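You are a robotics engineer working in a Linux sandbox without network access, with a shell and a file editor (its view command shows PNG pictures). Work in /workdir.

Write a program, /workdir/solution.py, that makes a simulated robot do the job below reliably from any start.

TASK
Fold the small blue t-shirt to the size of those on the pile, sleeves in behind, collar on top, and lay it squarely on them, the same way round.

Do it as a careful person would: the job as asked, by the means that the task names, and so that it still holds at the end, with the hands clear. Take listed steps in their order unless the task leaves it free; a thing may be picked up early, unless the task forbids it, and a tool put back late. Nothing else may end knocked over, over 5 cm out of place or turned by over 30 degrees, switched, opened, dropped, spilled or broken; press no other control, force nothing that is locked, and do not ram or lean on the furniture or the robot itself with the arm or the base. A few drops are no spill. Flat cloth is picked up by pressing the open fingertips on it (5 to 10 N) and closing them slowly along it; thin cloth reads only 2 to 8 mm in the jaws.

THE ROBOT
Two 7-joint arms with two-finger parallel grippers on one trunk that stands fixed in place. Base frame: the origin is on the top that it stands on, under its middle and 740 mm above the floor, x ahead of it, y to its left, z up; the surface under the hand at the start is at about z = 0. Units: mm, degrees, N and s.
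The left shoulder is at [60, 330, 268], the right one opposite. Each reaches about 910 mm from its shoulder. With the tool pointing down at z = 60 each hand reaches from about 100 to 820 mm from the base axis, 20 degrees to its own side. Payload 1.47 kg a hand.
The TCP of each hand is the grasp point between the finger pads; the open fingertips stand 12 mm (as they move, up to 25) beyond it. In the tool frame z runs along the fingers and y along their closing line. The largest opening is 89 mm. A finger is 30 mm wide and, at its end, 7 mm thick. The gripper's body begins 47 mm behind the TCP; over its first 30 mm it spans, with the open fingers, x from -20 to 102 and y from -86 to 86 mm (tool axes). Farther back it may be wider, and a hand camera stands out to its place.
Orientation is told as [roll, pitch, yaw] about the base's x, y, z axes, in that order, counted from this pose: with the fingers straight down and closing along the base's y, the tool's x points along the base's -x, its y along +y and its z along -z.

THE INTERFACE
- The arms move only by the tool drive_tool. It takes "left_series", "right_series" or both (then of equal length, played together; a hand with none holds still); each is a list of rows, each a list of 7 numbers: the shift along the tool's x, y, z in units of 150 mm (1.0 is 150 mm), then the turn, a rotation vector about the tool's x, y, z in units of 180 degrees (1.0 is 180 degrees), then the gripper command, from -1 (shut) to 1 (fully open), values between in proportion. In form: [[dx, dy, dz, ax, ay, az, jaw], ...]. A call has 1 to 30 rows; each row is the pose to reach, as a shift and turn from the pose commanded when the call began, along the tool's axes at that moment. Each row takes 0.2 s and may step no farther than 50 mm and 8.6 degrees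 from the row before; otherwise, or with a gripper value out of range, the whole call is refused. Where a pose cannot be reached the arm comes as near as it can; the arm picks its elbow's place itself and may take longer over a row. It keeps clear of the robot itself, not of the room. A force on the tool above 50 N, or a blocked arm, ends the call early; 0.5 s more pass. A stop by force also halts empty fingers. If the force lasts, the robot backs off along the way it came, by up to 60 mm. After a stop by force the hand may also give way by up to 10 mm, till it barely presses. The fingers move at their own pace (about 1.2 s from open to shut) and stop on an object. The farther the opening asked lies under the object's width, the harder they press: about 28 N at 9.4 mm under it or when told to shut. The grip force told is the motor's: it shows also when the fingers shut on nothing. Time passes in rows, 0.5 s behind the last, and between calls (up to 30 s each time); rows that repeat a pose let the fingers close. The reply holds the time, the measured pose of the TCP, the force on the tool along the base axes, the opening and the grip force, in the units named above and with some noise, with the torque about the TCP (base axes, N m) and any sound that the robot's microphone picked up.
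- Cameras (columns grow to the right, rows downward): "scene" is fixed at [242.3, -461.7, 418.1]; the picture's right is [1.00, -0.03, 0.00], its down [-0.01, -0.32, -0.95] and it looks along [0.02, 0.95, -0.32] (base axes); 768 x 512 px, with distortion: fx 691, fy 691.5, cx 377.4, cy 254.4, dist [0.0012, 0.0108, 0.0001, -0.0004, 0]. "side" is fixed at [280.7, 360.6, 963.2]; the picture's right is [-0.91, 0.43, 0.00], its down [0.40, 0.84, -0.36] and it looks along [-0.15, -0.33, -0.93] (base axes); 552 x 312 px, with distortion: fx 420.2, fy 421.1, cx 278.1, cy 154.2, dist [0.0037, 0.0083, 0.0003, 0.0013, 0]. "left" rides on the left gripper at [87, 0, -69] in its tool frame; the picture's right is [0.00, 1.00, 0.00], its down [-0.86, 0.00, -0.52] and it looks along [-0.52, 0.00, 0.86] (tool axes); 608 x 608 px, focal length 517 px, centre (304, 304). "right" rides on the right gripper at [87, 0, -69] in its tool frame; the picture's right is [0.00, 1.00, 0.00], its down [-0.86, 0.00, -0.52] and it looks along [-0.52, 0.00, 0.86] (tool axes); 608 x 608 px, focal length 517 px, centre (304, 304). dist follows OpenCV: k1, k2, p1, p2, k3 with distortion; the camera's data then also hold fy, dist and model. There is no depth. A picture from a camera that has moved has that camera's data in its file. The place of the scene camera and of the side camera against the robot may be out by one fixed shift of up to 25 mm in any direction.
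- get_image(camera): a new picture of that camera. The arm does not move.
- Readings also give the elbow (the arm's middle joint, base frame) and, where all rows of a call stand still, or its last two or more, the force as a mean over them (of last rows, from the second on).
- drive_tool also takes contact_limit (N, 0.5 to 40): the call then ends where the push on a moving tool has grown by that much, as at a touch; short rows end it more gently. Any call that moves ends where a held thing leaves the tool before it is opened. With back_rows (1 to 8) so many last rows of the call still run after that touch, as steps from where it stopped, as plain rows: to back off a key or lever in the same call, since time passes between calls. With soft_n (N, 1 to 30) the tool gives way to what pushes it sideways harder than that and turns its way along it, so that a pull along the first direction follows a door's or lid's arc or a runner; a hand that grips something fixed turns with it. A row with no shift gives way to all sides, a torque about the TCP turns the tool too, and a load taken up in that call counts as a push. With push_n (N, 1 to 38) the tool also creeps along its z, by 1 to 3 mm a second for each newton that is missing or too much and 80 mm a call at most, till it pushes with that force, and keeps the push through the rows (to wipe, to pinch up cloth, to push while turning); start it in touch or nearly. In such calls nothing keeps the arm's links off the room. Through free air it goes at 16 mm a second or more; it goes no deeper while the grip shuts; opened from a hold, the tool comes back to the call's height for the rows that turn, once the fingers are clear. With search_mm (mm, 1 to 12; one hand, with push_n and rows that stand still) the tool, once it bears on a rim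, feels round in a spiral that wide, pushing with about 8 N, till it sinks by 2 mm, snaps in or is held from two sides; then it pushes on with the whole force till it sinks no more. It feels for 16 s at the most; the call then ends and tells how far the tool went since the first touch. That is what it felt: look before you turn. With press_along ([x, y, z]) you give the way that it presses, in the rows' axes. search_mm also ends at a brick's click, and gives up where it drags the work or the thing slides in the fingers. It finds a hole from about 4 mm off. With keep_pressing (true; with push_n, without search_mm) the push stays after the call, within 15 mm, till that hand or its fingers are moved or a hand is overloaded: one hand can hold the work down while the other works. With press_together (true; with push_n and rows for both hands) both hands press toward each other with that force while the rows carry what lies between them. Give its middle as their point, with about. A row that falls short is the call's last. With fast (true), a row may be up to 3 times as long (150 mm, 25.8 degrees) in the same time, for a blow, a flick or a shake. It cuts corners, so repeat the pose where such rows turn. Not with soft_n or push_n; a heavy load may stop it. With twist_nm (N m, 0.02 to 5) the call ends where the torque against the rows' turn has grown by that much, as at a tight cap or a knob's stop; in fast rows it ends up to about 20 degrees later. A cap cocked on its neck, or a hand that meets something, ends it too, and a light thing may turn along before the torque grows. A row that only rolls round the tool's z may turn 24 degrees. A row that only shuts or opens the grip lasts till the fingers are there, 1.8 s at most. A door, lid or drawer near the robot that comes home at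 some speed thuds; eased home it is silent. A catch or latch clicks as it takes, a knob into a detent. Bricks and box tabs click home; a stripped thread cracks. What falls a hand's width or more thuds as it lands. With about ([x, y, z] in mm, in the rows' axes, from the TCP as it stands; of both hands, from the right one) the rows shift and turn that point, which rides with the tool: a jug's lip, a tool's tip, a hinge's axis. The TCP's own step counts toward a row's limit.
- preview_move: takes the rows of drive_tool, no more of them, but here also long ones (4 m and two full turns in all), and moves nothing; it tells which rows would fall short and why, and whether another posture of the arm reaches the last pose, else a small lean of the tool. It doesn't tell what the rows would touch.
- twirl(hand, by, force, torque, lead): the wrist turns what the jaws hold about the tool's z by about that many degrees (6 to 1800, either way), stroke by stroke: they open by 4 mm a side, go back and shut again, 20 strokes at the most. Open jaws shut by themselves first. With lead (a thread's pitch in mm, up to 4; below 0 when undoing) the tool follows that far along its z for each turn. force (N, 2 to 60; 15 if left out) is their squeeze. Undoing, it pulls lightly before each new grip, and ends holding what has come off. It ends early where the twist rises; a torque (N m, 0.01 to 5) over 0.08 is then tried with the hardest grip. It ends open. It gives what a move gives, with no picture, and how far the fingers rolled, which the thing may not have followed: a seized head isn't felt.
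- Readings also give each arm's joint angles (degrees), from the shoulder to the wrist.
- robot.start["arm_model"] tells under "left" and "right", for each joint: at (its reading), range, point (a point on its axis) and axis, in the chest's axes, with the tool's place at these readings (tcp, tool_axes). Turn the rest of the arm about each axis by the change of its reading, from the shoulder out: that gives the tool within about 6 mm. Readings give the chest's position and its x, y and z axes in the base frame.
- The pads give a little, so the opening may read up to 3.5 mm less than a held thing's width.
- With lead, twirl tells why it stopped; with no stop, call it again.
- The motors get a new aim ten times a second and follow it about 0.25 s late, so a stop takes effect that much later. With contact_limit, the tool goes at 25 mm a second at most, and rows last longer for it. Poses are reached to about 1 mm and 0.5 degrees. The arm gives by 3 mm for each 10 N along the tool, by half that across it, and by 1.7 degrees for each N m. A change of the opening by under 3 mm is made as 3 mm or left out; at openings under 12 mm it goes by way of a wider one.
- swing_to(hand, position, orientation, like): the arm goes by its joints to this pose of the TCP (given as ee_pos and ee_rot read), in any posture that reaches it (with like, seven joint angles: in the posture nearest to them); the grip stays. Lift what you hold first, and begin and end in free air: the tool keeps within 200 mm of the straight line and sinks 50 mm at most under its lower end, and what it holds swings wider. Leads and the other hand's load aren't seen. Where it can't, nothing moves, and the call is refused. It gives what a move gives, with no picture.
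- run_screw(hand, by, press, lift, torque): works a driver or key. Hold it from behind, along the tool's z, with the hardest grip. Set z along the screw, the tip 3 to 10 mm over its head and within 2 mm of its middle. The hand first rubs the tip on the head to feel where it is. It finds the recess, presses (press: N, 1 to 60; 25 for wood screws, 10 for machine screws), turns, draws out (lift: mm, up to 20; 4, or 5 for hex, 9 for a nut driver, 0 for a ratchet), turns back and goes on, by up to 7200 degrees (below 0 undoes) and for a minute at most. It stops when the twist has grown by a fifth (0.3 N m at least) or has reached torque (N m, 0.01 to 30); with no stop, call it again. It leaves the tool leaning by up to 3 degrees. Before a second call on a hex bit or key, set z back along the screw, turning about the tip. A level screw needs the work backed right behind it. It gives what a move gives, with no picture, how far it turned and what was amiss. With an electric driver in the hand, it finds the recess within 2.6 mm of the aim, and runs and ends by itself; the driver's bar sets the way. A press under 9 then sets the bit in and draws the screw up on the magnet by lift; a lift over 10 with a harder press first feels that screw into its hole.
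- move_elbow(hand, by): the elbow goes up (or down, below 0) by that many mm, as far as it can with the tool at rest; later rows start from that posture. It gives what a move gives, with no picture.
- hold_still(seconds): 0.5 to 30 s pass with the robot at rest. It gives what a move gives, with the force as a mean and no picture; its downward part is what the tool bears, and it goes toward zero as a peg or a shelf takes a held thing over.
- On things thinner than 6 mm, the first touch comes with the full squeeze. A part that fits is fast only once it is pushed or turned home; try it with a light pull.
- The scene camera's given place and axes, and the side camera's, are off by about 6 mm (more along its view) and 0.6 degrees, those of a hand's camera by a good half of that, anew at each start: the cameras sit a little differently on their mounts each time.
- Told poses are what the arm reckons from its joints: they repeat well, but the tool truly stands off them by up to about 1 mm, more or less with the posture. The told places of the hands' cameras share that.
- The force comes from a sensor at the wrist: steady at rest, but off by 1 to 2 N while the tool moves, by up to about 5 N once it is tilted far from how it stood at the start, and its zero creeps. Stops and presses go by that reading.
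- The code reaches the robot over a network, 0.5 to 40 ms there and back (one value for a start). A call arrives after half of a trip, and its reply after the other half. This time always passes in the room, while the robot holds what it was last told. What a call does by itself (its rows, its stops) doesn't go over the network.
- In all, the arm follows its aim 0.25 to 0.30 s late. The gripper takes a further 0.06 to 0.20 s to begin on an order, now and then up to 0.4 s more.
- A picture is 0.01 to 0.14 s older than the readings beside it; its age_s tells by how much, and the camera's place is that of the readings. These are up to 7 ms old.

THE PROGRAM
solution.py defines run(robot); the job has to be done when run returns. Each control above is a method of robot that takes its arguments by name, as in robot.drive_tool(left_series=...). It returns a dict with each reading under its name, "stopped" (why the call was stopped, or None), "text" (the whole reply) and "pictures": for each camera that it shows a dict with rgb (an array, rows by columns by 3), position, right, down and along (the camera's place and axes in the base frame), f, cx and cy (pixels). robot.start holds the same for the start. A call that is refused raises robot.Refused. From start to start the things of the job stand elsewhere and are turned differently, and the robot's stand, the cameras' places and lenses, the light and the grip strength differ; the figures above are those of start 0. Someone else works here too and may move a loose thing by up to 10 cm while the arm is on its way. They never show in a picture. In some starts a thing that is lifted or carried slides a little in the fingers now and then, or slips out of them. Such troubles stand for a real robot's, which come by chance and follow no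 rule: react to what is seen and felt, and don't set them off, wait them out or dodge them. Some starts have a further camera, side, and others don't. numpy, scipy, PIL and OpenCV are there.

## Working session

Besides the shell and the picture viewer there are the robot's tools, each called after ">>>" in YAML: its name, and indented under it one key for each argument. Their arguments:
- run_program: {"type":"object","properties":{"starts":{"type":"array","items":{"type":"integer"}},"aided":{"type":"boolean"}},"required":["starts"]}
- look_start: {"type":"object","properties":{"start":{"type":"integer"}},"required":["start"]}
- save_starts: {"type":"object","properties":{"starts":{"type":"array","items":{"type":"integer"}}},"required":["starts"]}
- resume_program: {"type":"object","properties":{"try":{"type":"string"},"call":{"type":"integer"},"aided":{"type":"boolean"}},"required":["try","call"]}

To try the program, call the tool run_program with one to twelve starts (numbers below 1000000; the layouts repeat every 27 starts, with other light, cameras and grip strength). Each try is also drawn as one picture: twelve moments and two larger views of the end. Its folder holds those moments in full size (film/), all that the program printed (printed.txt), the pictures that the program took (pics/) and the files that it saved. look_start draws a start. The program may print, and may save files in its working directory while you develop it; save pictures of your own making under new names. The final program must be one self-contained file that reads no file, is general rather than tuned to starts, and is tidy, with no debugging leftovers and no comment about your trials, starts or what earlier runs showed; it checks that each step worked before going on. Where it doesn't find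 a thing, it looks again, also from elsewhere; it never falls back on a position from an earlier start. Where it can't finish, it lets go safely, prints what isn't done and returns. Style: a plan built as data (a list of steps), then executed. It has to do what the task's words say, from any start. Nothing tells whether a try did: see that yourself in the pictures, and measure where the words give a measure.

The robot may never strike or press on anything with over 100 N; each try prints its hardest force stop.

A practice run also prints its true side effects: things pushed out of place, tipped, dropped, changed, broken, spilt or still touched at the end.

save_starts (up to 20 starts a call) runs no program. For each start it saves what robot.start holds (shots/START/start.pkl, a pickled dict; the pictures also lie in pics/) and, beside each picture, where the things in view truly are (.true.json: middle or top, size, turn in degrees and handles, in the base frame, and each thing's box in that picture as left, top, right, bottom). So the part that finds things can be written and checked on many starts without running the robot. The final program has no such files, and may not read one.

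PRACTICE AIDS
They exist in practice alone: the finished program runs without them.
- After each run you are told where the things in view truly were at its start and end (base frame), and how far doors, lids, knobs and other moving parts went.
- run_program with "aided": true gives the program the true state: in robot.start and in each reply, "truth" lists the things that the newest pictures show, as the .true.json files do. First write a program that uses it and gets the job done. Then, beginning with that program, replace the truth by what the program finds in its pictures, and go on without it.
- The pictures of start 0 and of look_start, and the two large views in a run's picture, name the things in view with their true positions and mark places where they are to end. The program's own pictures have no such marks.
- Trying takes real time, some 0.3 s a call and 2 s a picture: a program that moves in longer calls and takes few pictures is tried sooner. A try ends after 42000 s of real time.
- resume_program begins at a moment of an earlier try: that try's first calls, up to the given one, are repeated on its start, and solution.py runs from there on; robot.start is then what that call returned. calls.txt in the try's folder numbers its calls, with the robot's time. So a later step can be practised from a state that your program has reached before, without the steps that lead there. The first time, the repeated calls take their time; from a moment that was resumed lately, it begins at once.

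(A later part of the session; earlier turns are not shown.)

```bash
cd /workdir && ls && wc -l base.py top.py plan.py folds.py job.py var.py dev.py && cat mk.sh && cat var.py && cat job.py
```

```text
air.py
base.py
dev.py
e1.py
e2.py
e3.py
e4.py
e5.py
e6.py
e7.py
ex.py
fake.py
fin.py
folds.py
job.py
kin.py
lib0.py
log.txt
mk.sh
mv.py
old
old2
old3
old4
old5
old6
old7
old8
old9
pics
plan.py
runs
sheet.py
shots
sm.py
solution.py
start0
stg.py
sub.py
summ.py
tmp
top.py
tv.py
var.py
vis0.py
  244 base.py
  127 top.py
  199 plan.py
  332 folds.py
  622 job.py
    1 var.py
   52 dev.py
 1577 total
#!/bin/bash
cat "$@" dev.py > solution.py
VARIANTS = {}


HIGH, CLOSE = 680.0, 480.0
TIGHT, TOO_TIGHT = -12.0, -24.0
BRISKLY = {"step": 100, "turn": 22, "fast": True}
TIME_LIMIT = 320.0


def backed(p, by):
    """The pose drawn back along the fingers."""
    return np.r_[p[:3] - by * axes_of(p)[:, 2], p[3:]]


class Pile:
    """A folded shirt's rectangle at the height of its top, with the frame at its collar."""

    def __init__(self, view, patch, height):
        self.height = height
        corners = cv2.boxPoints(cv2.minAreaRect(outline(patch).astype(np.float32))).astype(float)
        short, long = sorted((corners[1] - corners[0], corners[2] - corners[1]), key=norm)
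        self.width, self.length, self.middle = norm(short), norm(long), corners.mean(0)
        self.fullness = patch.sum() * CELL ** 2 / (self.width * self.length)
        logo = patches(ndimage.binary_fill_holes(cv2.morphologyEx(view.logo(patch).astype(np.uint8), cv2.MORPH_CLOSE, disc(4))), 1200)
        self.print = logo[0] if logo else None
        self.logo = GRID[logo[0]].mean(0) if logo else None
        if logo and long @ (self.logo - self.middle) > 0:
            long = -long
        self.frame = Frame(self.middle + long / 2, heading(long))

    def corners(self, margin=0.0):
        u, v = self.width / 2 + margin, self.length + margin
        return self.frame.to_table([(u, -margin), (u, v), (-u, v), (-u, -margin)])

    def shade(self, view):
        """The cells that the pile covers in a view of the table."""
        foot = self.corners(9)
        top = view.eye[:2] + (foot - view.eye[:2]) * view.eye[2] / (view.eye[2] - self.height)
        return filled(cv2.convexHull(np.vstack([foot, top]).astype(np.float32))[:, 0])

    def fault(self, view, patch, its_print, offset):
        """What is wrong with a shirt that has been laid on the pile with its print that far out of place, or None."""
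        profile, down, across = Profile(patch, self.frame), np.arange(44, self.length - 20, 4), np.arange(-64, 65, 4)
        edges = [profile.side(side, down) - self.width / 2 for side in (1, -1)] + [profile.bottom(across) - self.length]
        bulges = [edge - np.maximum(ndimage.grey_opening(edge, 23, mode="nearest"), 0) for edge in edges]
        u, v = np.moveaxis(self.frame.from_table(GRID) - offset - (0, PRINT_DOWN), -1, 0)
        chest = (depth_in(patch) > 20) & (depth_in(its_print) < -9) & (np.abs(u) < 68) & (v > -63) & (v < 47)
        creases = (view.creases() & chest).sum() * CELL ** 2
        print('FINAL print', round(its_print.sum() / self.print.sum(), 2), 'creases', creases, 'over', round(overhang(patch, self.frame, self.width, self.length), 1), [(round(np.median(e)), round(e.max())) for e in edges], 'bulges', [round(b.max()) for b in bulges])  #D
        faults = {
            "the shirt is creased": its_print.sum() < 0.8 * self.print.sum() or creases > 560,
            "the shirt lies askew": np.abs(offset - (0, -10)).max() > 29 or overhang(patch, self.frame, self.width, self.length) > 27,
            "the shirt is too wide": np.median(edges[0]) + np.median(edges[1]) > 28,
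            "a part of the shirt sticks out": max(bulge.max() for bulge in bulges) > 15,
        }
        return next((fault for fault, found in faults.items() if found), None)


class Job:
    def __init__(self, robot):
        self.arms = Arms(robot)
        self.top = self.room = self.pile = self.frame = self.patch = self.packet = self.shirt_at = None
        self.seen_from = self.last_lay = self.expected = self.way_back = self.sides = None
        self.face_up = True
        self.print_shows = self.on_pile = self.stacked = self.taut = False
        self.sites, self.misses = {}, 0

    # Moving

    def move(self, paths, **options):
        stopped = self.arms.go(paths, **options)
        if stopped:
            raise Setback(stopped)

    def route(self, goals):
        """The way for the empty hands to their goals, one after the other or by their own sides if they would meet."""
        at = dict(self.arms.at)
        goals = {**at, **goals}
        ahead = {h: changed(p, xy=(max(p[0], 360), p[1]), z=max(p[2], 330)) for h, p in at.items()}
        routes = [[goals], *([{**at, h: goals[h]}, goals] for h in HANDS), [PARKED, goals]]
        routes += [[{**at, h: PARKED[h]}, PARKED, goals] for h in HANDS] + [[PARKED, {**PARKED, h: goals[h]}, goals] for h in HANDS]
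        routes += [[ahead, {**ahead, h: PARKED[h]}, PARKED, goals] for h in HANDS]
        routes = [{h: [stop[h] for stop in route] for h in HANDS} for route in routes]
        tried = []
        for route in sorted(routes, key=lambda route: 2 * len(route["left"]) - min(self.spare(route), 12)):
            tried.append((self.arms.shortfall(route), route))
            if tried[-1][0] == 0:
                break
        return min(tried, key=lambda entry: entry[0])[1]

    def spare(self, route):
        """The least room that the arms have on a route."""
        stops = {h: [self.arms.at[h]] + route[h] for h in HANDS}
        poses = {h: np.vstack([np.linspace(a, b, 16)[1:-1] for a, b in zip(way, way[1:])]) for h, way in stops.items()}
        return self.room.ease_of_both(poses).min()

    def follow(self, route):
        """Goes briskly where there is room, and gently where it is tight."""
        if self.spare(route) <= 0: print('GENTLY', round(self.spare(route)))  #D
        self.arms.go(route, **(BRISKLY if self.spare(route) > 0 else {"step": 36}))

    def travel(self, route):
        self.follow(route)
        if max(norm(self.arms.position(h) - route[h][-1][:3]) for h in HANDS) > 15:
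            raise Miss("the hands do not get where they should")

    def park(self):
        for _ in range(3):
            self.follow(self.route(PARKED))
            for hand in HANDS:
                self.arms.straighten(hand)
            if all(map(self.arms.parked, HANDS)):
                return
        raise Setback("the hands cannot be drawn back")

    def choose(self, ways, least=TOO_TIGHT):
        """The roomiest of the ways that the robot can follow: the route to its start and its paths, or None."""
        tried = []
        for spare, paths in ways:
            if spare < least or len(tried) == 4 or (tried and tried[-1][0] == 0):
                break
            above = {h: changed(backed(path[0], 20), z=path[0][2] + 110, opening=JAWS) for h, path in paths.items()}
            route = self.route({**PARKED, **above})
            short = self.arms.shortfall({h: route[h] + paths.get(h, [])[:-1] for h in HANDS})
            print('FIT', round(spare), short, {h: np.round([p[0], p[-1]]).astype(int).tolist() for h, p in paths.items()})  #D
            tried.append((short, route, paths))
        best = min(tried, key=lambda entry: entry[0], default=(np.inf,))
        if best[0] >= 14: print('NOWAY', round(ways[0][0]), best[0])  #D
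        return best[1:] if best[0] < 14 else None

    def pinch(self, way, jaws=JAWS, thickness=4.0, force=6.0):
        """Takes the cloth where the paths begin and returns the rest of them; a hand that misses while the other holds tries farther in."""
        if way is None:
            raise Setback("the arms have no room for the next move")
        route, paths = way
        jaws, force = jaws + 8 * min(self.misses, 2), min(force + self.misses, 9)
        grips = {h: path[0] for h, path in paths.items()}
        self.travel(route)
        self.seen_from, self.way_back = None, [{h: changed(grip, z=grip[2] + 25) for h, grip in grips.items()}]
        self.gather({h: [changed(backed(grip, thickness + 7), opening=jaws)] for h, grip in grips.items()}, thickness, force)
        for hand, grip in grips.items():
            if len(grips) == 2 and not self.holding([hand]) and self.holding([OTHER[hand]]):
                print('AGAIN', hand)  #D
                above = backed(changed(grip, xy=grip[:2] + 5 * unit(grips[OTHER[hand]][:2] - grip[:2])), thickness + 9)
                self.gather({hand: [above, changed(above, opening=jaws + 14)]}, thickness, min(force + 1, 9))
        if not self.holding(paths):
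            self.misses += 1
            raise Miss("the fingers catch no cloth")
        self.misses = 0
        return {h: path[1:] for h, path in paths.items()}

    def gather(self, approach, thickness, force):
        """Presses the parted fingertips on the cloth and shuts them along it."""
        self.move(approach, step=40)
        still = 4 + int(thickness // 20) * 8
        self.move({h: [self.arms.at[h]] * still + [changed(self.arms.at[h], opening=0)] for h in approach}, push_n=force)

    def holding(self, hands):
        return all(self.arms.opening(hand) >= 1.0 for hand in hands)

    def carry(self, paths, step):
        """Carries the cloth along the paths and remembers the way."""
        self.move({h: [changed(p, opening=0) for p in path] for h, path in paths.items()}, step=step)
        self.way_back += [dict(zip(paths, stop)) for stop in zip(*paths.values())]

    def apart(self, by, rise=0.0):
        """The hands' poses, so much farther from each other."""
        at = self.arms.at
        way = unit(at["left"][:2] - at["right"][:2])
        return {h: changed(at[h], xy=at[h][:2] + SIDE[h] * by / 2 * way, z=at[h][2] + rise) for h in HANDS}

    def draw_taut(self, widest):
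        """Moves the hands apart until the cloth between them pulls; returns how far apart to keep the fingertips."""
        at = self.arms.at
        self.taut = True
        taut = self.arms.go(self.apart(max(widest - norm(at["left"][:2] - at["right"][:2]), 10)), step=10, contact_limit=2.0)
        left, right = (at[h][:3] + FINGERTIP * axes_of(at[h])[:, 2] for h in HANDS)
        return norm(left - right) - (8 if taut else 0)

    def put_down(self, paths, step):
        self.carry({h: path[:-1] for h, path in paths.items()}, step)
        self.release(paths)

    def release(self, paths):
        """Parts the fingers, brushes on to the paths' ends, rises and parks."""
        self.way_back = None
        self.arms.go({h: [path[-2], path[-1], changed(path[-1], z=path[-1][2] + 30), changed(path[-1], z=path[-1][2] + 110)]
                      for h, path in paths.items()}, step=42)
        if self.taut:
            self.come_free()
        self.park()

    def come_free(self):
        """Taut cloth may stay hooked on parted fingers: gives it slack, and feels that the hands can move apart."""
        for _ in range(3):
            self.arms.go(self.apart(-50, rise=30))
            if not self.arms.go(self.apart(100), contact_limit=5.0):
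                break
            print('HOOKED')  #D
            self.arms.go(self.apart(-60, rise=90))
        self.taut = False

    def let_go(self):
        """Takes what the hands hold back down to where they got it, opens them and parks them."""
        at, stops, self.way_back = self.arms.at, self.way_back, None
        if stops:
            self.arms.go({h: [changed(stop[h], opening=0) for stop in stops[::-1]] for h in stops[0]})
            self.arms.go({h: changed(at[h], opening=JAWS) for h in stops[0]})
        self.arms.go({h: changed(at[h], z=max(at[h][2] + 30, 200), opening=max(at[h][6], JAWS)) for h in HANDS})
        if self.taut:
            self.come_free()
        if self.room:
            self.park()

    # Looking

    def look(self, xy, height):
        """A picture from straight above, by the hand of that side."""
        hand = "left" if xy[1] > 40 else "right"
        nearest, farthest = (300, 480) if height > CLOSE else (200, 600)
        x = np.clip(xy[0], nearest, min(farthest, self.room.wall - 110))
        self.travel(self.route({**PARKED, hand: eye([x, xy[1], height], 0, 0)}))
        return self.arms.picture(hand)

    def look_at_whole(self, xy, z):
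        """A close view that shows the whole patch of cloth next to xy."""
        for height in (CLOSE, CLOSE, HIGH):
            view = View(self.look(xy, height), z)
            found = patches(view.cloth, 6000)
            if found:
                patch = min(found, key=lambda p: norm(GRID[p] - xy).min())
                middle = GRID[patch].mean(0)
                if view.whole(patch) and norm(middle - xy) < 45:
                    return view, patch
                xy = middle
        return None, None

    def find_shirt(self, height, z):
        """Looks for the shirt where it was last, then all over the table, until all of it has been seen."""
        if self.seen_from == height:
            return
        views, xy, asked = [], self.shirt_at, height
        elsewhere = [(380, 10), (380, 300), (380, -280)]
        for _ in range(7):
            views.append(View(self.look(xy, height), z))
            seen = np.any([v.seen for v in views], axis=0)
            found = patches(merged(views, [v.cloth & ~self.pile.shade(v) for v in views]), 9000)
            if not found and not elsewhere:
                break
            if not found:
                xy, height = elsewhere.pop(0), HIGH
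                continue
            self.patch = ndimage.binary_fill_holes(found[0])
            self.shirt_at = GRID[self.patch].mean(0)
            cut = (depth_in(self.patch) > -5) & ~seen
            if not cut.any() or len(views) > 3:
                self.print_shows = merged(views, [v.logo(self.patch & v.cloth) for v in views]).sum() * CELL ** 2 > 250
                self.seen_from = asked
                return
            xy, height = (GRID[cut].mean(0) + self.shirt_at) / 2, HIGH
        raise Setback("the shirt is not to be seen")

    def find_pile(self, xy):
        view, patch = self.look_at_whole(xy, self.pile.height if self.pile else 60.0)
        if view is None:
            return None
        pile = Pile(view, patch, self.pile.height if self.pile else 60.0)
        if pile.fullness < 0.85 or pile.logo is None:
            return None
        if self.pile:
            return pile
        aside = View(self.look(view.eye[:2] + [0, 160 if view.eye[1] < -150 or view.eye[1] > 40 else -160], CLOSE), 60.0)
        again = [Pile(aside, p, 60.0).logo for p in patches(aside.cloth, 6000)]
        shifts = [logo - pile.logo for logo in again if logo is not None and norm(logo - pile.logo) < 35]
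        base = aside.eye[:2] - view.eye[:2]
        height = view.eye[2] - (view.eye[2] - 60.0) / (1 - shifts[0] @ base / (base @ base)) if shifts else 60.0
        view = View(view.picture, height)
        return Pile(view, min(patches(view.cloth, 6000), key=lambda p: norm(GRID[p] - pile.middle).min()), height)

    def find_edges(self):
        """Fits the frame to the sides that still lie open, or else to those that are folded in at the chest."""
< truncated lines 338-410 >
... False

    def lay_out(self, lay, paths, widest):
        """Lifts the pinched shirt, draws it taut and lays it out."""
        self.carry({hand: path[:3] for hand, path in paths.items()}, 48)
        width = self.draw_taut(widest) if self.holding(HANDS) else HEM_GRIP
        spins = {h: self.arms.at[h][3] for h in HANDS}
        spare, paths = self.room.fit(lay.paths(width), spins, pinch=False)
        while spare < 0 and width > HEM_GRIP + 10:
            width -= 20
            spare, paths = self.room.fit(lay.paths(width), spins, pinch=False)
        print('LAY', 0, round(width), spare)  #D
        if spare < TOO_TIGHT:
            raise Setback("there is no room to lay the shirt out")
        self.shirt_at, self.last_lay = lay.frame.to_table((0, 235)), lay
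        self.put_down(paths, 48)

    def move_to_site(self, xy, z, thickness):
        """One hand lifts the shirt at one place and puts it down where there is room."""
        site = self.site(0).to_table((0, 180))
        ridge = heading(site - xy) + 90
        path = [pose(xy, z, ridge), pose(xy, z + 330, ridge)] + Frame(site, ridge - 90).path([(0, 0, z + 330), (0, 30, 40)], 90, brush=5)
        self.put_down(self.pinch(self.choose(self.room.ways(shared(path))), jaws=60, thickness=thickness), 40)
        self.shirt_at, self.last_lay, self.expected = site, None, None

    # The steps: each looks, and tells that it is done or else makes one more attempt

    def survey(self, attempt):
        shift = 60 * attempt
        wide = {"left": eye([380 + shift, 300, HIGH], 0, 0), "right": eye([380 + shift, -280, HIGH], 0, 0)}
        self.move({h: [changed(self.arms.at[h], xy=wide[h][:2] + [40, 0], z=420, spin=0.6 * self.arms.at[h][3]), wide[h]] for h in HANDS},
                  step=90, turn=20, fast=True)
        views = [View(self.arms.picture(hand), 0) for hand in HANDS]
        self.move({"left": eye([380, 10 + shift, HIGH], 0, 0), "right": PARKED["right"]}, step=100, fast=True)
        views.append(View(self.arms.picture("left"), 0))
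        cloth = np.any([v.cloth for v in views], axis=0) & np.all([v.cloth | ~v.seen for v in views], axis=0)
        found = sorted(patches(cloth, 3000), key=lambda p: GRID[p].mean(0)[1])
        if not found:
            return False
        self.top = bare_top(views, cloth)
        self.room = Room(self.top, cloth, 70.0)
        pile = next(filter(None, (self.find_pile(GRID[patch].mean(0)) for patch in found)), None)
        if pile is None:
            self.park()
            return False
        self.take_pile(pile)
        print('PILE', self.pile.middle, self.pile.frame.angle, self.pile.width, self.pile.length, self.pile.height, self.pile.fullness, 'wall', self.room.wall)  #D
        loose = patches(cloth & ~filled(pile.corners(20)), 3000)
        self.shirt_at = GRID[loose[0] if loose else self.top].mean(0)
        return True

    def take_pile(self, pile):
        self.pile, self.room = pile, Room(self.top, filled(pile.corners(7)), pile.height + 12)

    def clear_pile(self, attempt):
        """Takes the shirt off the pile if it has come to lie badly there."""
        if not self.on_pile:
            return True
        if self.misses < 2:
            self.move_to_site(self.pile.middle, self.pile.height + 8, 35)
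        self.on_pile = self.stacked = False
        self.take_pile(self.find_pile(self.pile.middle) or self.pile)
        return True

    def spread(self, attempt):
        """Lifts the shirt by two ends and lays it out, until it lies flat and face down where it can be folded."""
        self.find_shirt(HIGH if self.last_lay else CLOSE, 5.0)
        match, share = best_match(self.patch, self.expected)
        self.frame, misfit = lying_open(self.patch, match)
        if self.print_shows or misfit < 2:
            self.face_up = self.print_shows
        profile = Profile(self.patch, self.frame)
        sleeves = min(profile.side(side, np.arange(50, 216, 2.0)).max() for side in (1, -1)) - HALF_WIDTH
        print('STATE', self.patch.sum() * 4, round(share, 2), 'up' if self.face_up else 'down', self.print_shows, self.frame.origin, round(self.frame.angle), 'misfit', round(misfit, 2), 'sleeves', sleeves)  #D
        if misfit < 1 and not self.face_up and (sleeves > 14 or attempt > 3):
            merits = {side: side_merit(self.room, self.frame, side) for side in (1, -1)}
            print('MERIT', round(hem_merit(self.room, self.frame)), merits, np.array(folding_merit(self.room, self.frame)))  #D
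            if min(merits.values()) > -6 and hem_merit(self.room, self.frame) > TOO_TIGHT + 4:
                self.sides, self.last_lay = sorted(merits, key=lambda side: min(merits[side], 15)), None
                return True
        ring = outline(self.patch)
        stuck = self.misses >= 3 or (attempt % 6 == 5 and misfit > 2)
        edges = [] if stuck else self.edges_to_lift(ring, match if share > 0.42 else None)
        if not (any(self.lay_out_by_edge(*edge, face_up) for face_up in (False, True) for edge in edges) or self.lay_out_by_tips(ring)):
            self.move_to_site(self.shirt_at, 0, 35)
        return False

    def draw_sleeves(self, attempt):
        """Takes the cuffs and draws the sleeves out flat."""
        self.find_shirt(HIGH, 5.0)
        self.frame = lying_open(self.patch, self.frame)[0]
        profile = Profile(self.patch, self.frame)
        cuffs = {side: profile.cuff(side) for side in (1, -1)}
        self.report(); print('CUFFS', cuffs)  #D
        if attempt == 2 or min(cuff[0] for cuff in cuffs.values()) > CUFF[0] - (55 if attempt else 16):
            return True
        way = self.choose(self.room.ways(shared(*(cuff_path(self.frame, side, cuff) for side, cuff in cuffs.items()))), TIGHT)
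        if way:
            paths = self.pinch(way)
            self.carry({hand: path[:1] for hand, path in paths.items()}, 20)
            self.arms.go({hand: changed(path[1], opening=0) for hand, path in paths.items()}, step=5, contact_limit=1.0)
            self.release({hand: np.array(path[1:]) + np.r_[self.arms.at[hand][:2] - path[1][:2], np.zeros(5)] for hand, path in paths.items()})
        return False

    def fold_side(self, attempt, rank):
        """Turns the sleeve and the hem's corner over together, or one after the other where the arms are in each other's way.

        The side with less room goes first, and is folded in farther since the other one presses it outward."""
        profile, side, crease = self.find_edges(), self.sides[rank], self.pile.width / 2 + (-6, 2)[rank]
        hem = profile.bottom(side * (profile.side(side, 370) - 25))
        cuff, corner = profile.cuff(side), np.array([profile.side(side, hem - 30), hem])
        self.report(); print('SIDE', side, 'crease', round(crease), 'cuff', cuff, 'corner', corner)  #D
        sleeve_out, corner_out = cuff[0] > self.pile.width / 2 + 39, corner[0] > self.pile.width / 2 + 15
        if not sleeve_out and not corner_out:
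            off = profile.side(side, np.arange(70, 231, 10)) - self.pile.width / 2
            if np.abs(off).max() > 27 or profile.bottom(0) < LENGTH - 60:
                raise Setback("the side is not folded straight")
            return True
        sleeves, corners = side_paths(self.frame, side, crease, cuff, corner)
        if not corner_out:
            sleeves = side_paths(self.frame, side, crease - 14, cuff, corner)[0]
        choices = [(pair, TIGHT) for pair in product(sleeves, corners[:2]) if sleeve_out and corner_out]
        choices += [([path], least) for least in (0, TIGHT, TOO_TIGHT) for path in (corners if corner_out else sleeves)]
        way = next(filter(None, (self.choose(self.room.ways(shared(*paths)), least) for paths, least in choices)), None)
        self.shirt_at = self.frame.to_table((0, 230))
        self.put_down(self.pinch(way), 30)
        return False

    def fold_hem(self, attempt):
        """Both hands take the hem up to the shoulders."""
        profile = self.find_edges()
        if profile.bottom(0) < 0.75 * LENGTH:
            self.find_packet()
            return True
        left, right = (profile.side(side, profile.bottom(0) - 30) for side in (1, -1))
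        middle, half = (left - right) / 2, max(left + right - 54, HEM_SPACING) / 2
        self.report()  #D
        grips = [(u, profile.bottom(u)) for u in (middle + half, middle - half)]
        paths = hem_paths(self.frame, grips, self.pile.length - 6, profile.middle() - middle)
        way = self.choose(self.room.ways([paths], leans=MORE_LEANS), TIGHT / 2 if attempt else 0)
        if way is None:
            self.draw_forward(profile.top(0))
        else:
            self.shirt_at = self.frame.to_table((0, 112))
            self.put_down(self.pinch(way, thickness=10, force=8), 36)
        return False

    def draw_forward(self, neck):
        """Draws the shirt away from the trunk by its collar, to make room at the hem."""
        path = self.frame.path([(0, neck + INSET, 0), (0, neck + INSET - 6, 12), (0, neck + INSET - 36, 10)], 90, brush=6)
        self.put_down(self.pinch(self.choose(self.room.ways(shared(path), leans=MORE_LEANS))), 20)
        self.frame = self.frame.shifted((0, -48))

    def turn_round(self, attempt):
        """Turns the packet on the table so that, laid over, it has its collar where those on the pile have theirs."""
        self.find_packet()
        angle = self.pile.frame.angle + 180
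        if abs(wrap(self.frame.angle - angle)) < 50:
            return True
        for path, expected in self.packet.turns(self.room, angle)[:4]:
            print('TURN', expected.origin, expected.angle)  #D
            way = self.choose(self.room.ways(shared(path)), TIGHT)
            if way:
                paths = self.pinch(way, jaws=FOLD_JAWS, thickness=14, force=8)
                self.frame = expected
                self.put_down(paths, 36)
                return False
        raise Setback("there is no room to turn the shirt")

    def way_to_pile(self):
        """The way for both hands, upright if they can; where one cannot follow to the end, they lay the shirt short of its place."""
        ways = []
        for short, slants in product((0, 20, 45, 85, 125), ((0, 0), (20, 0), (0, 20), (40, 0), (0, 40))):
            price = 0.1 * short + 0.15 * sum(slants)
            if all(way[0] < 5 - price for way in ways):
                share = {h: self.packet.transfer(self.pile, h, slant, short) for h, slant in zip(HANDS, slants)}
                ways += [(min(spare, 5) - price, paths) for spare, paths in self.room.ways([share], leans=MORE_LEANS, twisting=0.4)]
                print('WAY', short, slants, round(ways[-4][0]))  #D
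        return self.choose(sorted(ways, key=lambda way: -way[0]), TIGHT - 8)

    def stack(self, attempt):
        """Both hands lift the packet by its fold and lay it over onto the pile."""
        if self.stacked:
            return True
        self.find_packet()
        self.take_pile(self.find_pile(self.pile.middle) or self.pile)
        paths = self.pinch(self.way_to_pile(), jaws=FOLD_JAWS, thickness=14, force=8)
        for first, last in ((0, 2), (2, 3)):
            self.carry({h: path[first:last] for h, path in paths.items()}, 36)
            self.arms.picture('scene')  #D
            self.on_pile = last == 3 and not any(self.holding([hand]) for hand in paths)
            if not self.holding(paths):
                raise Setback("the folded shirt has slipped out of the fingers")
        self.move({hand: [self.arms.at[hand]] * 2 for hand in paths})
        self.on_pile = self.stacked = True
        self.put_down({h: path[3:] for h, path in paths.items()}, 30)
        return False

    def settle(self, attempt):
        """Draws the shirt by its fold into its place if it lies short of that, and checks how it lies."""
        pile = self.pile
        view, patch = self.look_at_whole(pile.middle, pile.height + 25)
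        self.arms.picture('scene')  #D
        shirt = None if view is None else Pile(view, patch, pile.height + 25)
        if shirt is None or shirt.logo is None:
            raise Setback("the shirt's print does not show on the pile")
        offset = pile.frame.from_table(shirt.logo) - (0, PRINT_DOWN + (pile.length - self.packet.length) / 2)
        print('OFF', offset)  #D
        if offset[1] > -37 or attempt == 2:
            fault = pile.fault(view, patch, shirt.print, offset)
            if fault:
                raise Setback(fault)
            self.park()
            return True
        grip, z = (pile.length + self.packet.length) / 2 + offset[1] - 3, pile.height + 12
        pull = max(0.9 * (-offset[1] - 35), 8)
        path = pile.frame.path([(0, grip, z), (0, grip + 6, z + 12), (0, grip + pull, z + 14)], 90)
        way = self.choose(self.room.ways(shared(path), leans=MORE_LEANS, twisting=0.4))
        self.put_down(self.pinch(way, jaws=FOLD_JAWS, thickness=20, force=8), 24)
        return False


# What to do, by which step with which arguments, and how many attempts it is given.
PLAN = [
    ("find the shirt and the pile", Job.survey, (), 3),
    ("keep the pile clear", Job.clear_pile, (), 4),
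    ("spread the shirt out face down", Job.spread, (), 14),
    ("draw the sleeves out", Job.draw_sleeves, (), 3),
    ("fold one side and its sleeve in", Job.fold_side, (0,), 5),
    ("fold the other side and its sleeve in", Job.fold_side, (1,), 5),
    ("fold the hem up", Job.fold_hem, (), 4),
    ("turn the folded shirt round", Job.turn_round, (), 4),
    ("lay the shirt on the pile", Job.stack, (), 4),
    ("draw it into place", Job.settle, (), 3),
]
BEGIN_AGAIN, SPREADING = 1, 2


def complete(job, step, arguments, attempts, deadline):
    for attempt in range(attempts):
        if job.arms.reply["time_s"] > deadline:
            break
        try:
            if step(job, attempt, *arguments):
                return
        except Miss as miss:
            print('MISS', miss)  #D
            job.let_go()
    raise Setback("it does not work out")


def run(robot):
    job, at, setbacks = Job(robot), 0, 0
    while at < len(PLAN):
        name, step, arguments, attempts = PLAN[at]
        print('STEP', name)  #D
        try:
            complete(job, step, arguments, attempts, VAR.get('limit', TIME_LIMIT) if at <= SPREADING else np.inf)
            at += 1
        except Exception as trouble:
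            print('SETBACK', f"Could not {name}: {trouble}."); print(traceback.format_exc() if not isinstance(trouble, Setback) else '')
            setbacks += 1
            try:
                job.let_go()
            except (Setback, robot.Refused) as more:
                print(f"The hands could not be parked: {more}.")
            if at == 0 or setbacks > VAR.get('setbacks', 2) or job.arms.reply["time_s"] > VAR.get('limit', TIME_LIMIT):
                print("Not done: " + "; ".join(entry[0] for entry in PLAN[at:]) + ".")
                return
            at = BEGIN_AGAIN
```

```bash
cd /workdir && cat base.py
```

```text
import re
from itertools import combinations, permutations, product

import cv2
import numpy as np
from scipy import ndimage
from scipy.optimize import least_squares
from scipy.spatial import cKDTree
from scipy.spatial.transform import Rotation

HANDS = ("left", "right")
SIDE = {"left": 1, "right": -1}
OTHER = {"left": "right", "right": "left"}
TOOL_DOWN = np.diag([-1.0, 1.0, -1.0])
CAMERA_IN_TOOL = np.array([87.0, 0.0, -69.0])
CAMERA_SLANT = 31.1
OPEN = 89.0
BASES = {"left": np.array([60.0, 330.0, 268.0]), "right": np.array([60.0, -330.0, 268.0])}


def norm(v):
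    return np.linalg.norm(v, axis=-1)


def unit(v):
    return v / np.maximum(norm(v)[..., None], 1e-9)


def heading(v):
    v = np.asarray(v, float)
    return np.degrees(np.arctan2(v[..., 1], v[..., 0]))


def toward(angle):
    return np.stack([np.cos(np.radians(angle)), np.sin(np.radians(angle))], -1)


def wrap(angle):
    return (angle + 180.0) % 360.0 - 180.0


def turned(v, angle):
    c, s = toward(angle)
    return np.asarray(v, float) @ np.array([[c, s], [-s, c]])


def tip_length(opening):
    """How far the fingertips stand beyond the TCP."""
    return np.sqrt(55.0 ** 2 - (opening / 2 - 9) ** 2) - 30.0


# A pose is [x, y, z, spin, lean x, lean y, opening]: spin is the heading of the hand's camera
# side, lean the angle from straight down times the way that the fingers point.

def pose(xy, z, spin, lean=(0, 0), opening=0.0):
    return np.array([xy[0], xy[1], z, spin, lean[0], lean[1], opening], float)


def changed(p, xy=None, z=None, spin=None, lean=None, opening=None):
    p = p.copy()
    for where, value in ((slice(0, 2), xy), (2, z), (3, spin), (slice(4, 6), lean), (6, opening)):
        if value is not None:
            p[where] = value
    return p


def axes_of(poses):
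    """The tool's axes as columns, for one pose or an array of them."""
    flat = np.radians(np.reshape(poses, (-1, 7)))
    zero = np.zeros(len(flat))
    turn = Rotation.from_rotvec(np.c_[flat[:, 5], -flat[:, 4], zero]) * Rotation.from_rotvec(np.c_[zero, zero, flat[:, 3] + np.pi])
    return (turn.as_matrix() @ TOOL_DOWN).reshape(np.shape(poses)[:-1] + (3, 3))


def bearing(hand, xy):
    return heading(np.asarray(xy)[..., :2] - BASES[hand][:2])


def eye(position, spin, pitch):
    """Pose that puts the camera at position, looking pitch degrees from straight down, over the fingers."""
    p = pose((0, 0), 0, spin, toward(spin) * (CAMERA_SLANT - pitch), OPEN)
    p[:3] = np.asarray(position, float) - axes_of(p) @ CAMERA_IN_TOOL
    return p


PARKED = {hand: pose((310, 330 * SIDE[hand]), 480, 0, opening=OPEN) for hand in HANDS}
PARKED_JOINTS = [0, -34, 0, 105, 0, 110, 0]


class Setback(Exception):
    """A step did not work out; the shirt has to be spread out anew."""


class Miss(Exception):
    """The hands did not get to the cloth or caught none; the step can be tried again."""


class Arms:
    """Moves the hands through poses and keeps what was last commanded."""

    def __init__(self, robot):
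        self.robot = robot
        self.reply = robot.start
        self.at = {}
        for hand in HANDS:
            opening = self.opening(hand)
            self.at[hand] = pose((0, 0), 0, 0, opening=0.0 if opening < 12 else opening)
            self.adopt(hand)

    def opening(self, hand):
        return self.reply[hand + "_opening"]

    def force(self, hand):
        return np.array(self.reply[hand + "_ft_force"])

    def position(self, hand):
        return np.array(self.reply[hand + "_ee_pos"], float)

    def adopt(self, hand):
        """Takes the measured pose as the commanded one."""
        turn = Rotation.from_euler("xyz", self.reply[hand + "_ee_rot"], degrees=True).as_matrix()
        z = (turn @ TOOL_DOWN)[:, 2]
        lean = unit(z[:2]) * np.degrees(np.arccos(np.clip(-z[2], -1, 1)))
        upright = cv2.Rodrigues(np.radians([-lean[1], lean[0], 0.0]))[0] @ turn
        place = self.position(hand)
        if self.force(hand)[2] > 3:
            place[2] -= 0.3 * self.force(hand)[2]
        wound = bearing(hand, place) + SIDE[hand] * self.reply[hand + "_joint angles"][6]
        spin = wound + wrap(heading(upright[:, 0]) + 180 - wound)
        self.at[hand] = pose(place, place[2], spin, lean, self.at[hand][6])

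    def rows(self, paths, step, turn):
        """Cuts the paths, which pass their way points together, into rows."""
        last = {h: self.at[h] for h in paths}
        rows = {h: [] for h in paths}
        for k in range(max(map(len, paths.values()))):
            goal = {h: path[min(k, len(path) - 1)] for h, path in paths.items()}
            count = 1
            for h in paths:
                d = goal[h] - last[h]
                angle = np.hypot(d[3], np.linalg.norm(d[4:6]))
                while True:
                    count = max(count, int(np.ceil(max(np.linalg.norm(d[:3]) / step, angle / turn) - 1e-6)))
                    frames = axes_of(np.linspace(last[h], goal[h], count + 1))
                    cosine = min(np.trace(a.T @ b) for a, b in zip(frames, frames[1:])) / 2 - 0.5
                    if cosine > np.cos(np.radians(turn + 0.2)):
                        break
                    count += 1
            for h in paths:
                rows[h] += [last[h] + (goal[h] - last[h]) * i / count for i in range(1, count + 1)]
            last = goal
        return rows

    def series(self, rows, winding=False):
        """Poses as the rows of one call; winding counts their turns on past a half turn."""
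        series = {}
        for hand, poses in rows.items():
            poses, frame = np.array(poses), axes_of(self.at[hand])
            turns = Rotation.from_matrix(frame.T @ axes_of(poses)).as_rotvec() / np.pi
            for i in range(1, len(turns) if winding else 0):
                turns[i] = min((turns[i], turns[i] - 2 * unit(turns[i])), key=lambda turn: norm(turn - turns[i - 1]))
            jaws = np.clip(2 * poses[:, 6] / OPEN - 1, -1, 1)
            series[hand + "_series"] = np.c_[(poses[:, :3] - self.at[hand][:3]) @ frame / 150, turns, jaws].tolist()
        return series

    def shortfall(self, paths):
        """By how many mm and degrees the robot expects to fall short of the paths."""
        rows = {h: poses[:30] for h, poses in self.rows(paths, 600.0, 70.0).items()}
        try:
            text = self.robot.preview_move(**self.series(rows, winding=True))["text"]
        except self.robot.Refused:
            print('PREVIEW refused')  #D
            return 0.0
        if "fall short" in text: print('PREVIEW', text[:200].replace('\n', ' / '))  #D
        figures = re.findall(r"short by ([\d.]+) mm and ([\d.]+) degrees", text)
        return max([float(mm) + float(degrees) for mm, degrees in figures], default=50.0 * ("fall short" in text))

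    def go(self, paths, step=48.0, turn=8.2, **options):
        """Plays the paths (hand: pose or list of poses); returns why it stopped early, or None."""
        rows = self.rows({h: p if isinstance(p, list) else [p] for h, p in paths.items()}, step, turn)
        for first in range(0, len(next(iter(rows.values()))), 30):
            part = {hand: poses[first:first + 30] for hand, poses in rows.items()}
            self.reply = self.robot.drive_tool(**self.series(part), **options)
            stopped = self.reply["stopped"]
            for hand, poses in part.items():
                self.at[hand] = poses[-1].copy()
                short = f"{hand} hand out of reach" in self.reply["text"]
                if stopped or short or "push_n" in options or norm(self.at[hand][:3] - self.position(hand)) > 8:
                    self.adopt(hand)
            if stopped:
                return stopped
        return None

    def parked(self, hand):
        return norm(self.position(hand) - PARKED[hand][:3]) < 15

    def straighten(self, hand):
        """Swings an arm into its parked posture if it has got stuck on the way or holds its elbow out of line."""
        joints = self.reply[hand + "_joint angles"]
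        if self.parked(hand) and abs(self.reply[hand + "_elbow"][1] - BASES[hand][1]) < 45 and joints[5] > 0:
            return
        try:
            self.reply = self.robot.swing_to(hand=hand, position=PARKED[hand][:3].tolist(), orientation=[0, 0, 180],
                                             like=PARKED_JOINTS)
        except self.robot.Refused:
            print('SWING refused')  #D
            return
        self.adopt(hand)

    def picture(self, camera):
        return self.robot.get_image(camera=camera)["pictures"][camera]


def project(picture, points):
    d = np.asarray(points, float) - picture["position"]
    depth = np.maximum(d @ picture["along"], 1e-3)
    return np.stack([picture["cx"] + picture["f"] * (d @ picture["right"]) / depth,
                     picture["cy"] + picture["f"] * (d @ picture["down"]) / depth], -1)


def on_plane(picture, pixels, z):
    pixels = np.asarray(pixels, float)
    rays = (picture["along"] + (pixels[..., :1] - picture["cx"]) / picture["f"] * picture["right"]
            + (pixels[..., 1:] - picture["cy"]) / picture["f"] * picture["down"])
    return (picture["position"] + rays * (z - picture["position"][2]) / rays[..., 2:])[..., :2]


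def finger_shade():
    mask = np.zeros((608, 608), np.uint8)
    left = np.array([[0, 445], [30, 383], [92, 383], [128, 495], [92, 608], [0, 608]])
    cv2.fillPoly(mask, [left, np.array([[608, 445], [572, 383], [490, 383], [457, 490], [495, 608], [608, 608]])], 1)
    return mask.astype(bool)


FINGERS = finger_shade()


def disc(radius):
    return cv2.getStructuringElement(cv2.MORPH_ELLIPSE, (2 * radius + 1, 2 * radius + 1))


def blueness(rgb, blur):
    smooth = cv2.GaussianBlur(rgb.astype(np.float32), (0, 0), blur)
    return (smooth[..., 2] - smooth[..., 0]) / (smooth[..., 2] + smooth[..., 0] + 12), smooth.max(2)
```

```bash
cd /workdir && sed -n 330,420p job.py
```

```text
            lay = Lay(self.site(angle), by_hem=is_hem or face_up)
            print('HEM' if is_hem else 'SHOULDERS', angle, face_up, *edge)  #D
            way = self.choose(lay.ways(self.room, *hands))
            if way:
                self.lay_out(lay, self.pinch(way), 2 * HALF_WIDTH + (10 if is_hem else 60))
                self.face_up, self.expected = face_up, lay.frame.angle + (0 if is_hem else 180)
                return True
        return False

    def lay_out_by_tips(self, ring):
        """Takes two tips that lie well apart."""
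        def merit(pair):
            return -abs(norm(pair[0][0] - pair[1][0]) - 320) - 0.3 * (pair[0][2] + pair[1][2])
        lay = Lay(self.site(0))
        pairs = sorted(combinations(tips(ring, widest=160), 2), key=merit, reverse=True)
        for pair in pairs[self.misses // 2:]:
            grips = sorted((pose(place + 20 * inward, 0, heading(inward)) for place, inward, _ in pair), key=lambda p: -p[1])
            print('TIPS', pair[0][0], pair[1][0])  #D
            way = self.choose(lay.ways(self.room, *grips), TIGHT - 6)
            if way:
                self.lay_out(lay, self.pinch(way, jaws=50, thickness=8), 400)
                self.face_up, self.expected = True, None
                return True
        return False

    def lay_out(self, lay, paths, widest):
        """Lifts the pinched shirt, draws it taut and lays it out."""
        self.carry({hand: path[:3] for hand, path in paths.items()}, 48)
        width = self.draw_taut(widest) if self.holding(HANDS) else HEM_GRIP
        spins = {h: self.arms.at[h][3] for h in HANDS}
        spare, paths = self.room.fit(lay.paths(width), spins, pinch=False)
        while spare < 0 and width > HEM_GRIP + 10:
            width -= 20
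            spare, paths = self.room.fit(lay.paths(width), spins, pinch=False)
        print('LAY', 0, round(width), spare)  #D
        if spare < TOO_TIGHT:
            raise Setback("there is no room to lay the shirt out")
        self.shirt_at, self.last_lay = lay.frame.to_table((0, 235)), lay
        self.put_down(paths, 48)

    def move_to_site(self, xy, z, thickness):
        """One hand lifts the shirt at one place and puts it down where there is room."""
        site = self.site(0).to_table((0, 180))
        ridge = heading(site - xy) + 90
        path = [pose(xy, z, ridge), pose(xy, z + 330, ridge)] + Frame(site, ridge - 90).path([(0, 0, z + 330), (0, 30, 40)], 90, brush=5)
        self.put_down(self.pinch(self.choose(self.room.ways(shared(path))), jaws=60, thickness=thickness), 40)
        self.shirt_at, self.last_lay, self.expected = site, None, None

    # The steps: each looks, and tells that it is done or else makes one more attempt

    def survey(self, attempt):
        shift = 60 * attempt
        wide = {"left": eye([380 + shift, 300, HIGH], 0, 0), "right": eye([380 + shift, -280, HIGH], 0, 0)}
        self.move({h: [changed(self.arms.at[h], xy=wide[h][:2] + [40, 0], z=420, spin=0.6 * self.arms.at[h][3]), wide[h]] for h in HANDS},
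                  step=90, turn=20, fast=True)
        views = [View(self.arms.picture(hand), 0) for hand in HANDS]
        self.move({"left": eye([380, 10 + shift, HIGH], 0, 0), "right": PARKED["right"]}, step=100, fast=True)
        views.append(View(self.arms.picture("left"), 0))
        cloth = np.any([v.cloth for v in views], axis=0) & np.all([v.cloth | ~v.seen for v in views], axis=0)
        found = sorted(patches(cloth, 3000), key=lambda p: GRID[p].mean(0)[1])
        if not found:
            return False
        self.top = bare_top(views, cloth)
        self.room = Room(self.top, cloth, 70.0)
        pile = next(filter(None, (self.find_pile(GRID[patch].mean(0)) for patch in found)), None)
        if pile is None:
            self.park()
            return False
        self.take_pile(pile)
        print('PILE', self.pile.middle, self.pile.frame.angle, self.pile.width, self.pile.length, self.pile.height, self.pile.fullness, 'wall', self.room.wall)  #D
        loose = patches(cloth & ~filled(pile.corners(20)), 3000)
        self.shirt_at = GRID[loose[0] if loose else self.top].mean(0)
        return True

    def take_pile(self, pile):
        self.pile, self.room = pile, Room(self.top, filled(pile.corners(7)), pile.height + 12)

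    def clear_pile(self, attempt):
        """Takes the shirt off the pile if it has come to lie badly there."""
        if not self.on_pile:
            return True
        if self.misses < 2:
            self.move_to_site(self.pile.middle, self.pile.height + 8, 35)
        self.on_pile = self.stacked = False
        self.take_pile(self.find_pile(self.pile.middle) or self.pile)
        return True

    def spread(self, attempt):
        """Lifts the shirt by two ends and lays it out, until it lies flat and face down where it can be folded."""
        self.find_shirt(HIGH if self.last_lay else CLOSE, 5.0)
        match, share = best_match(self.patch, self.expected)
```

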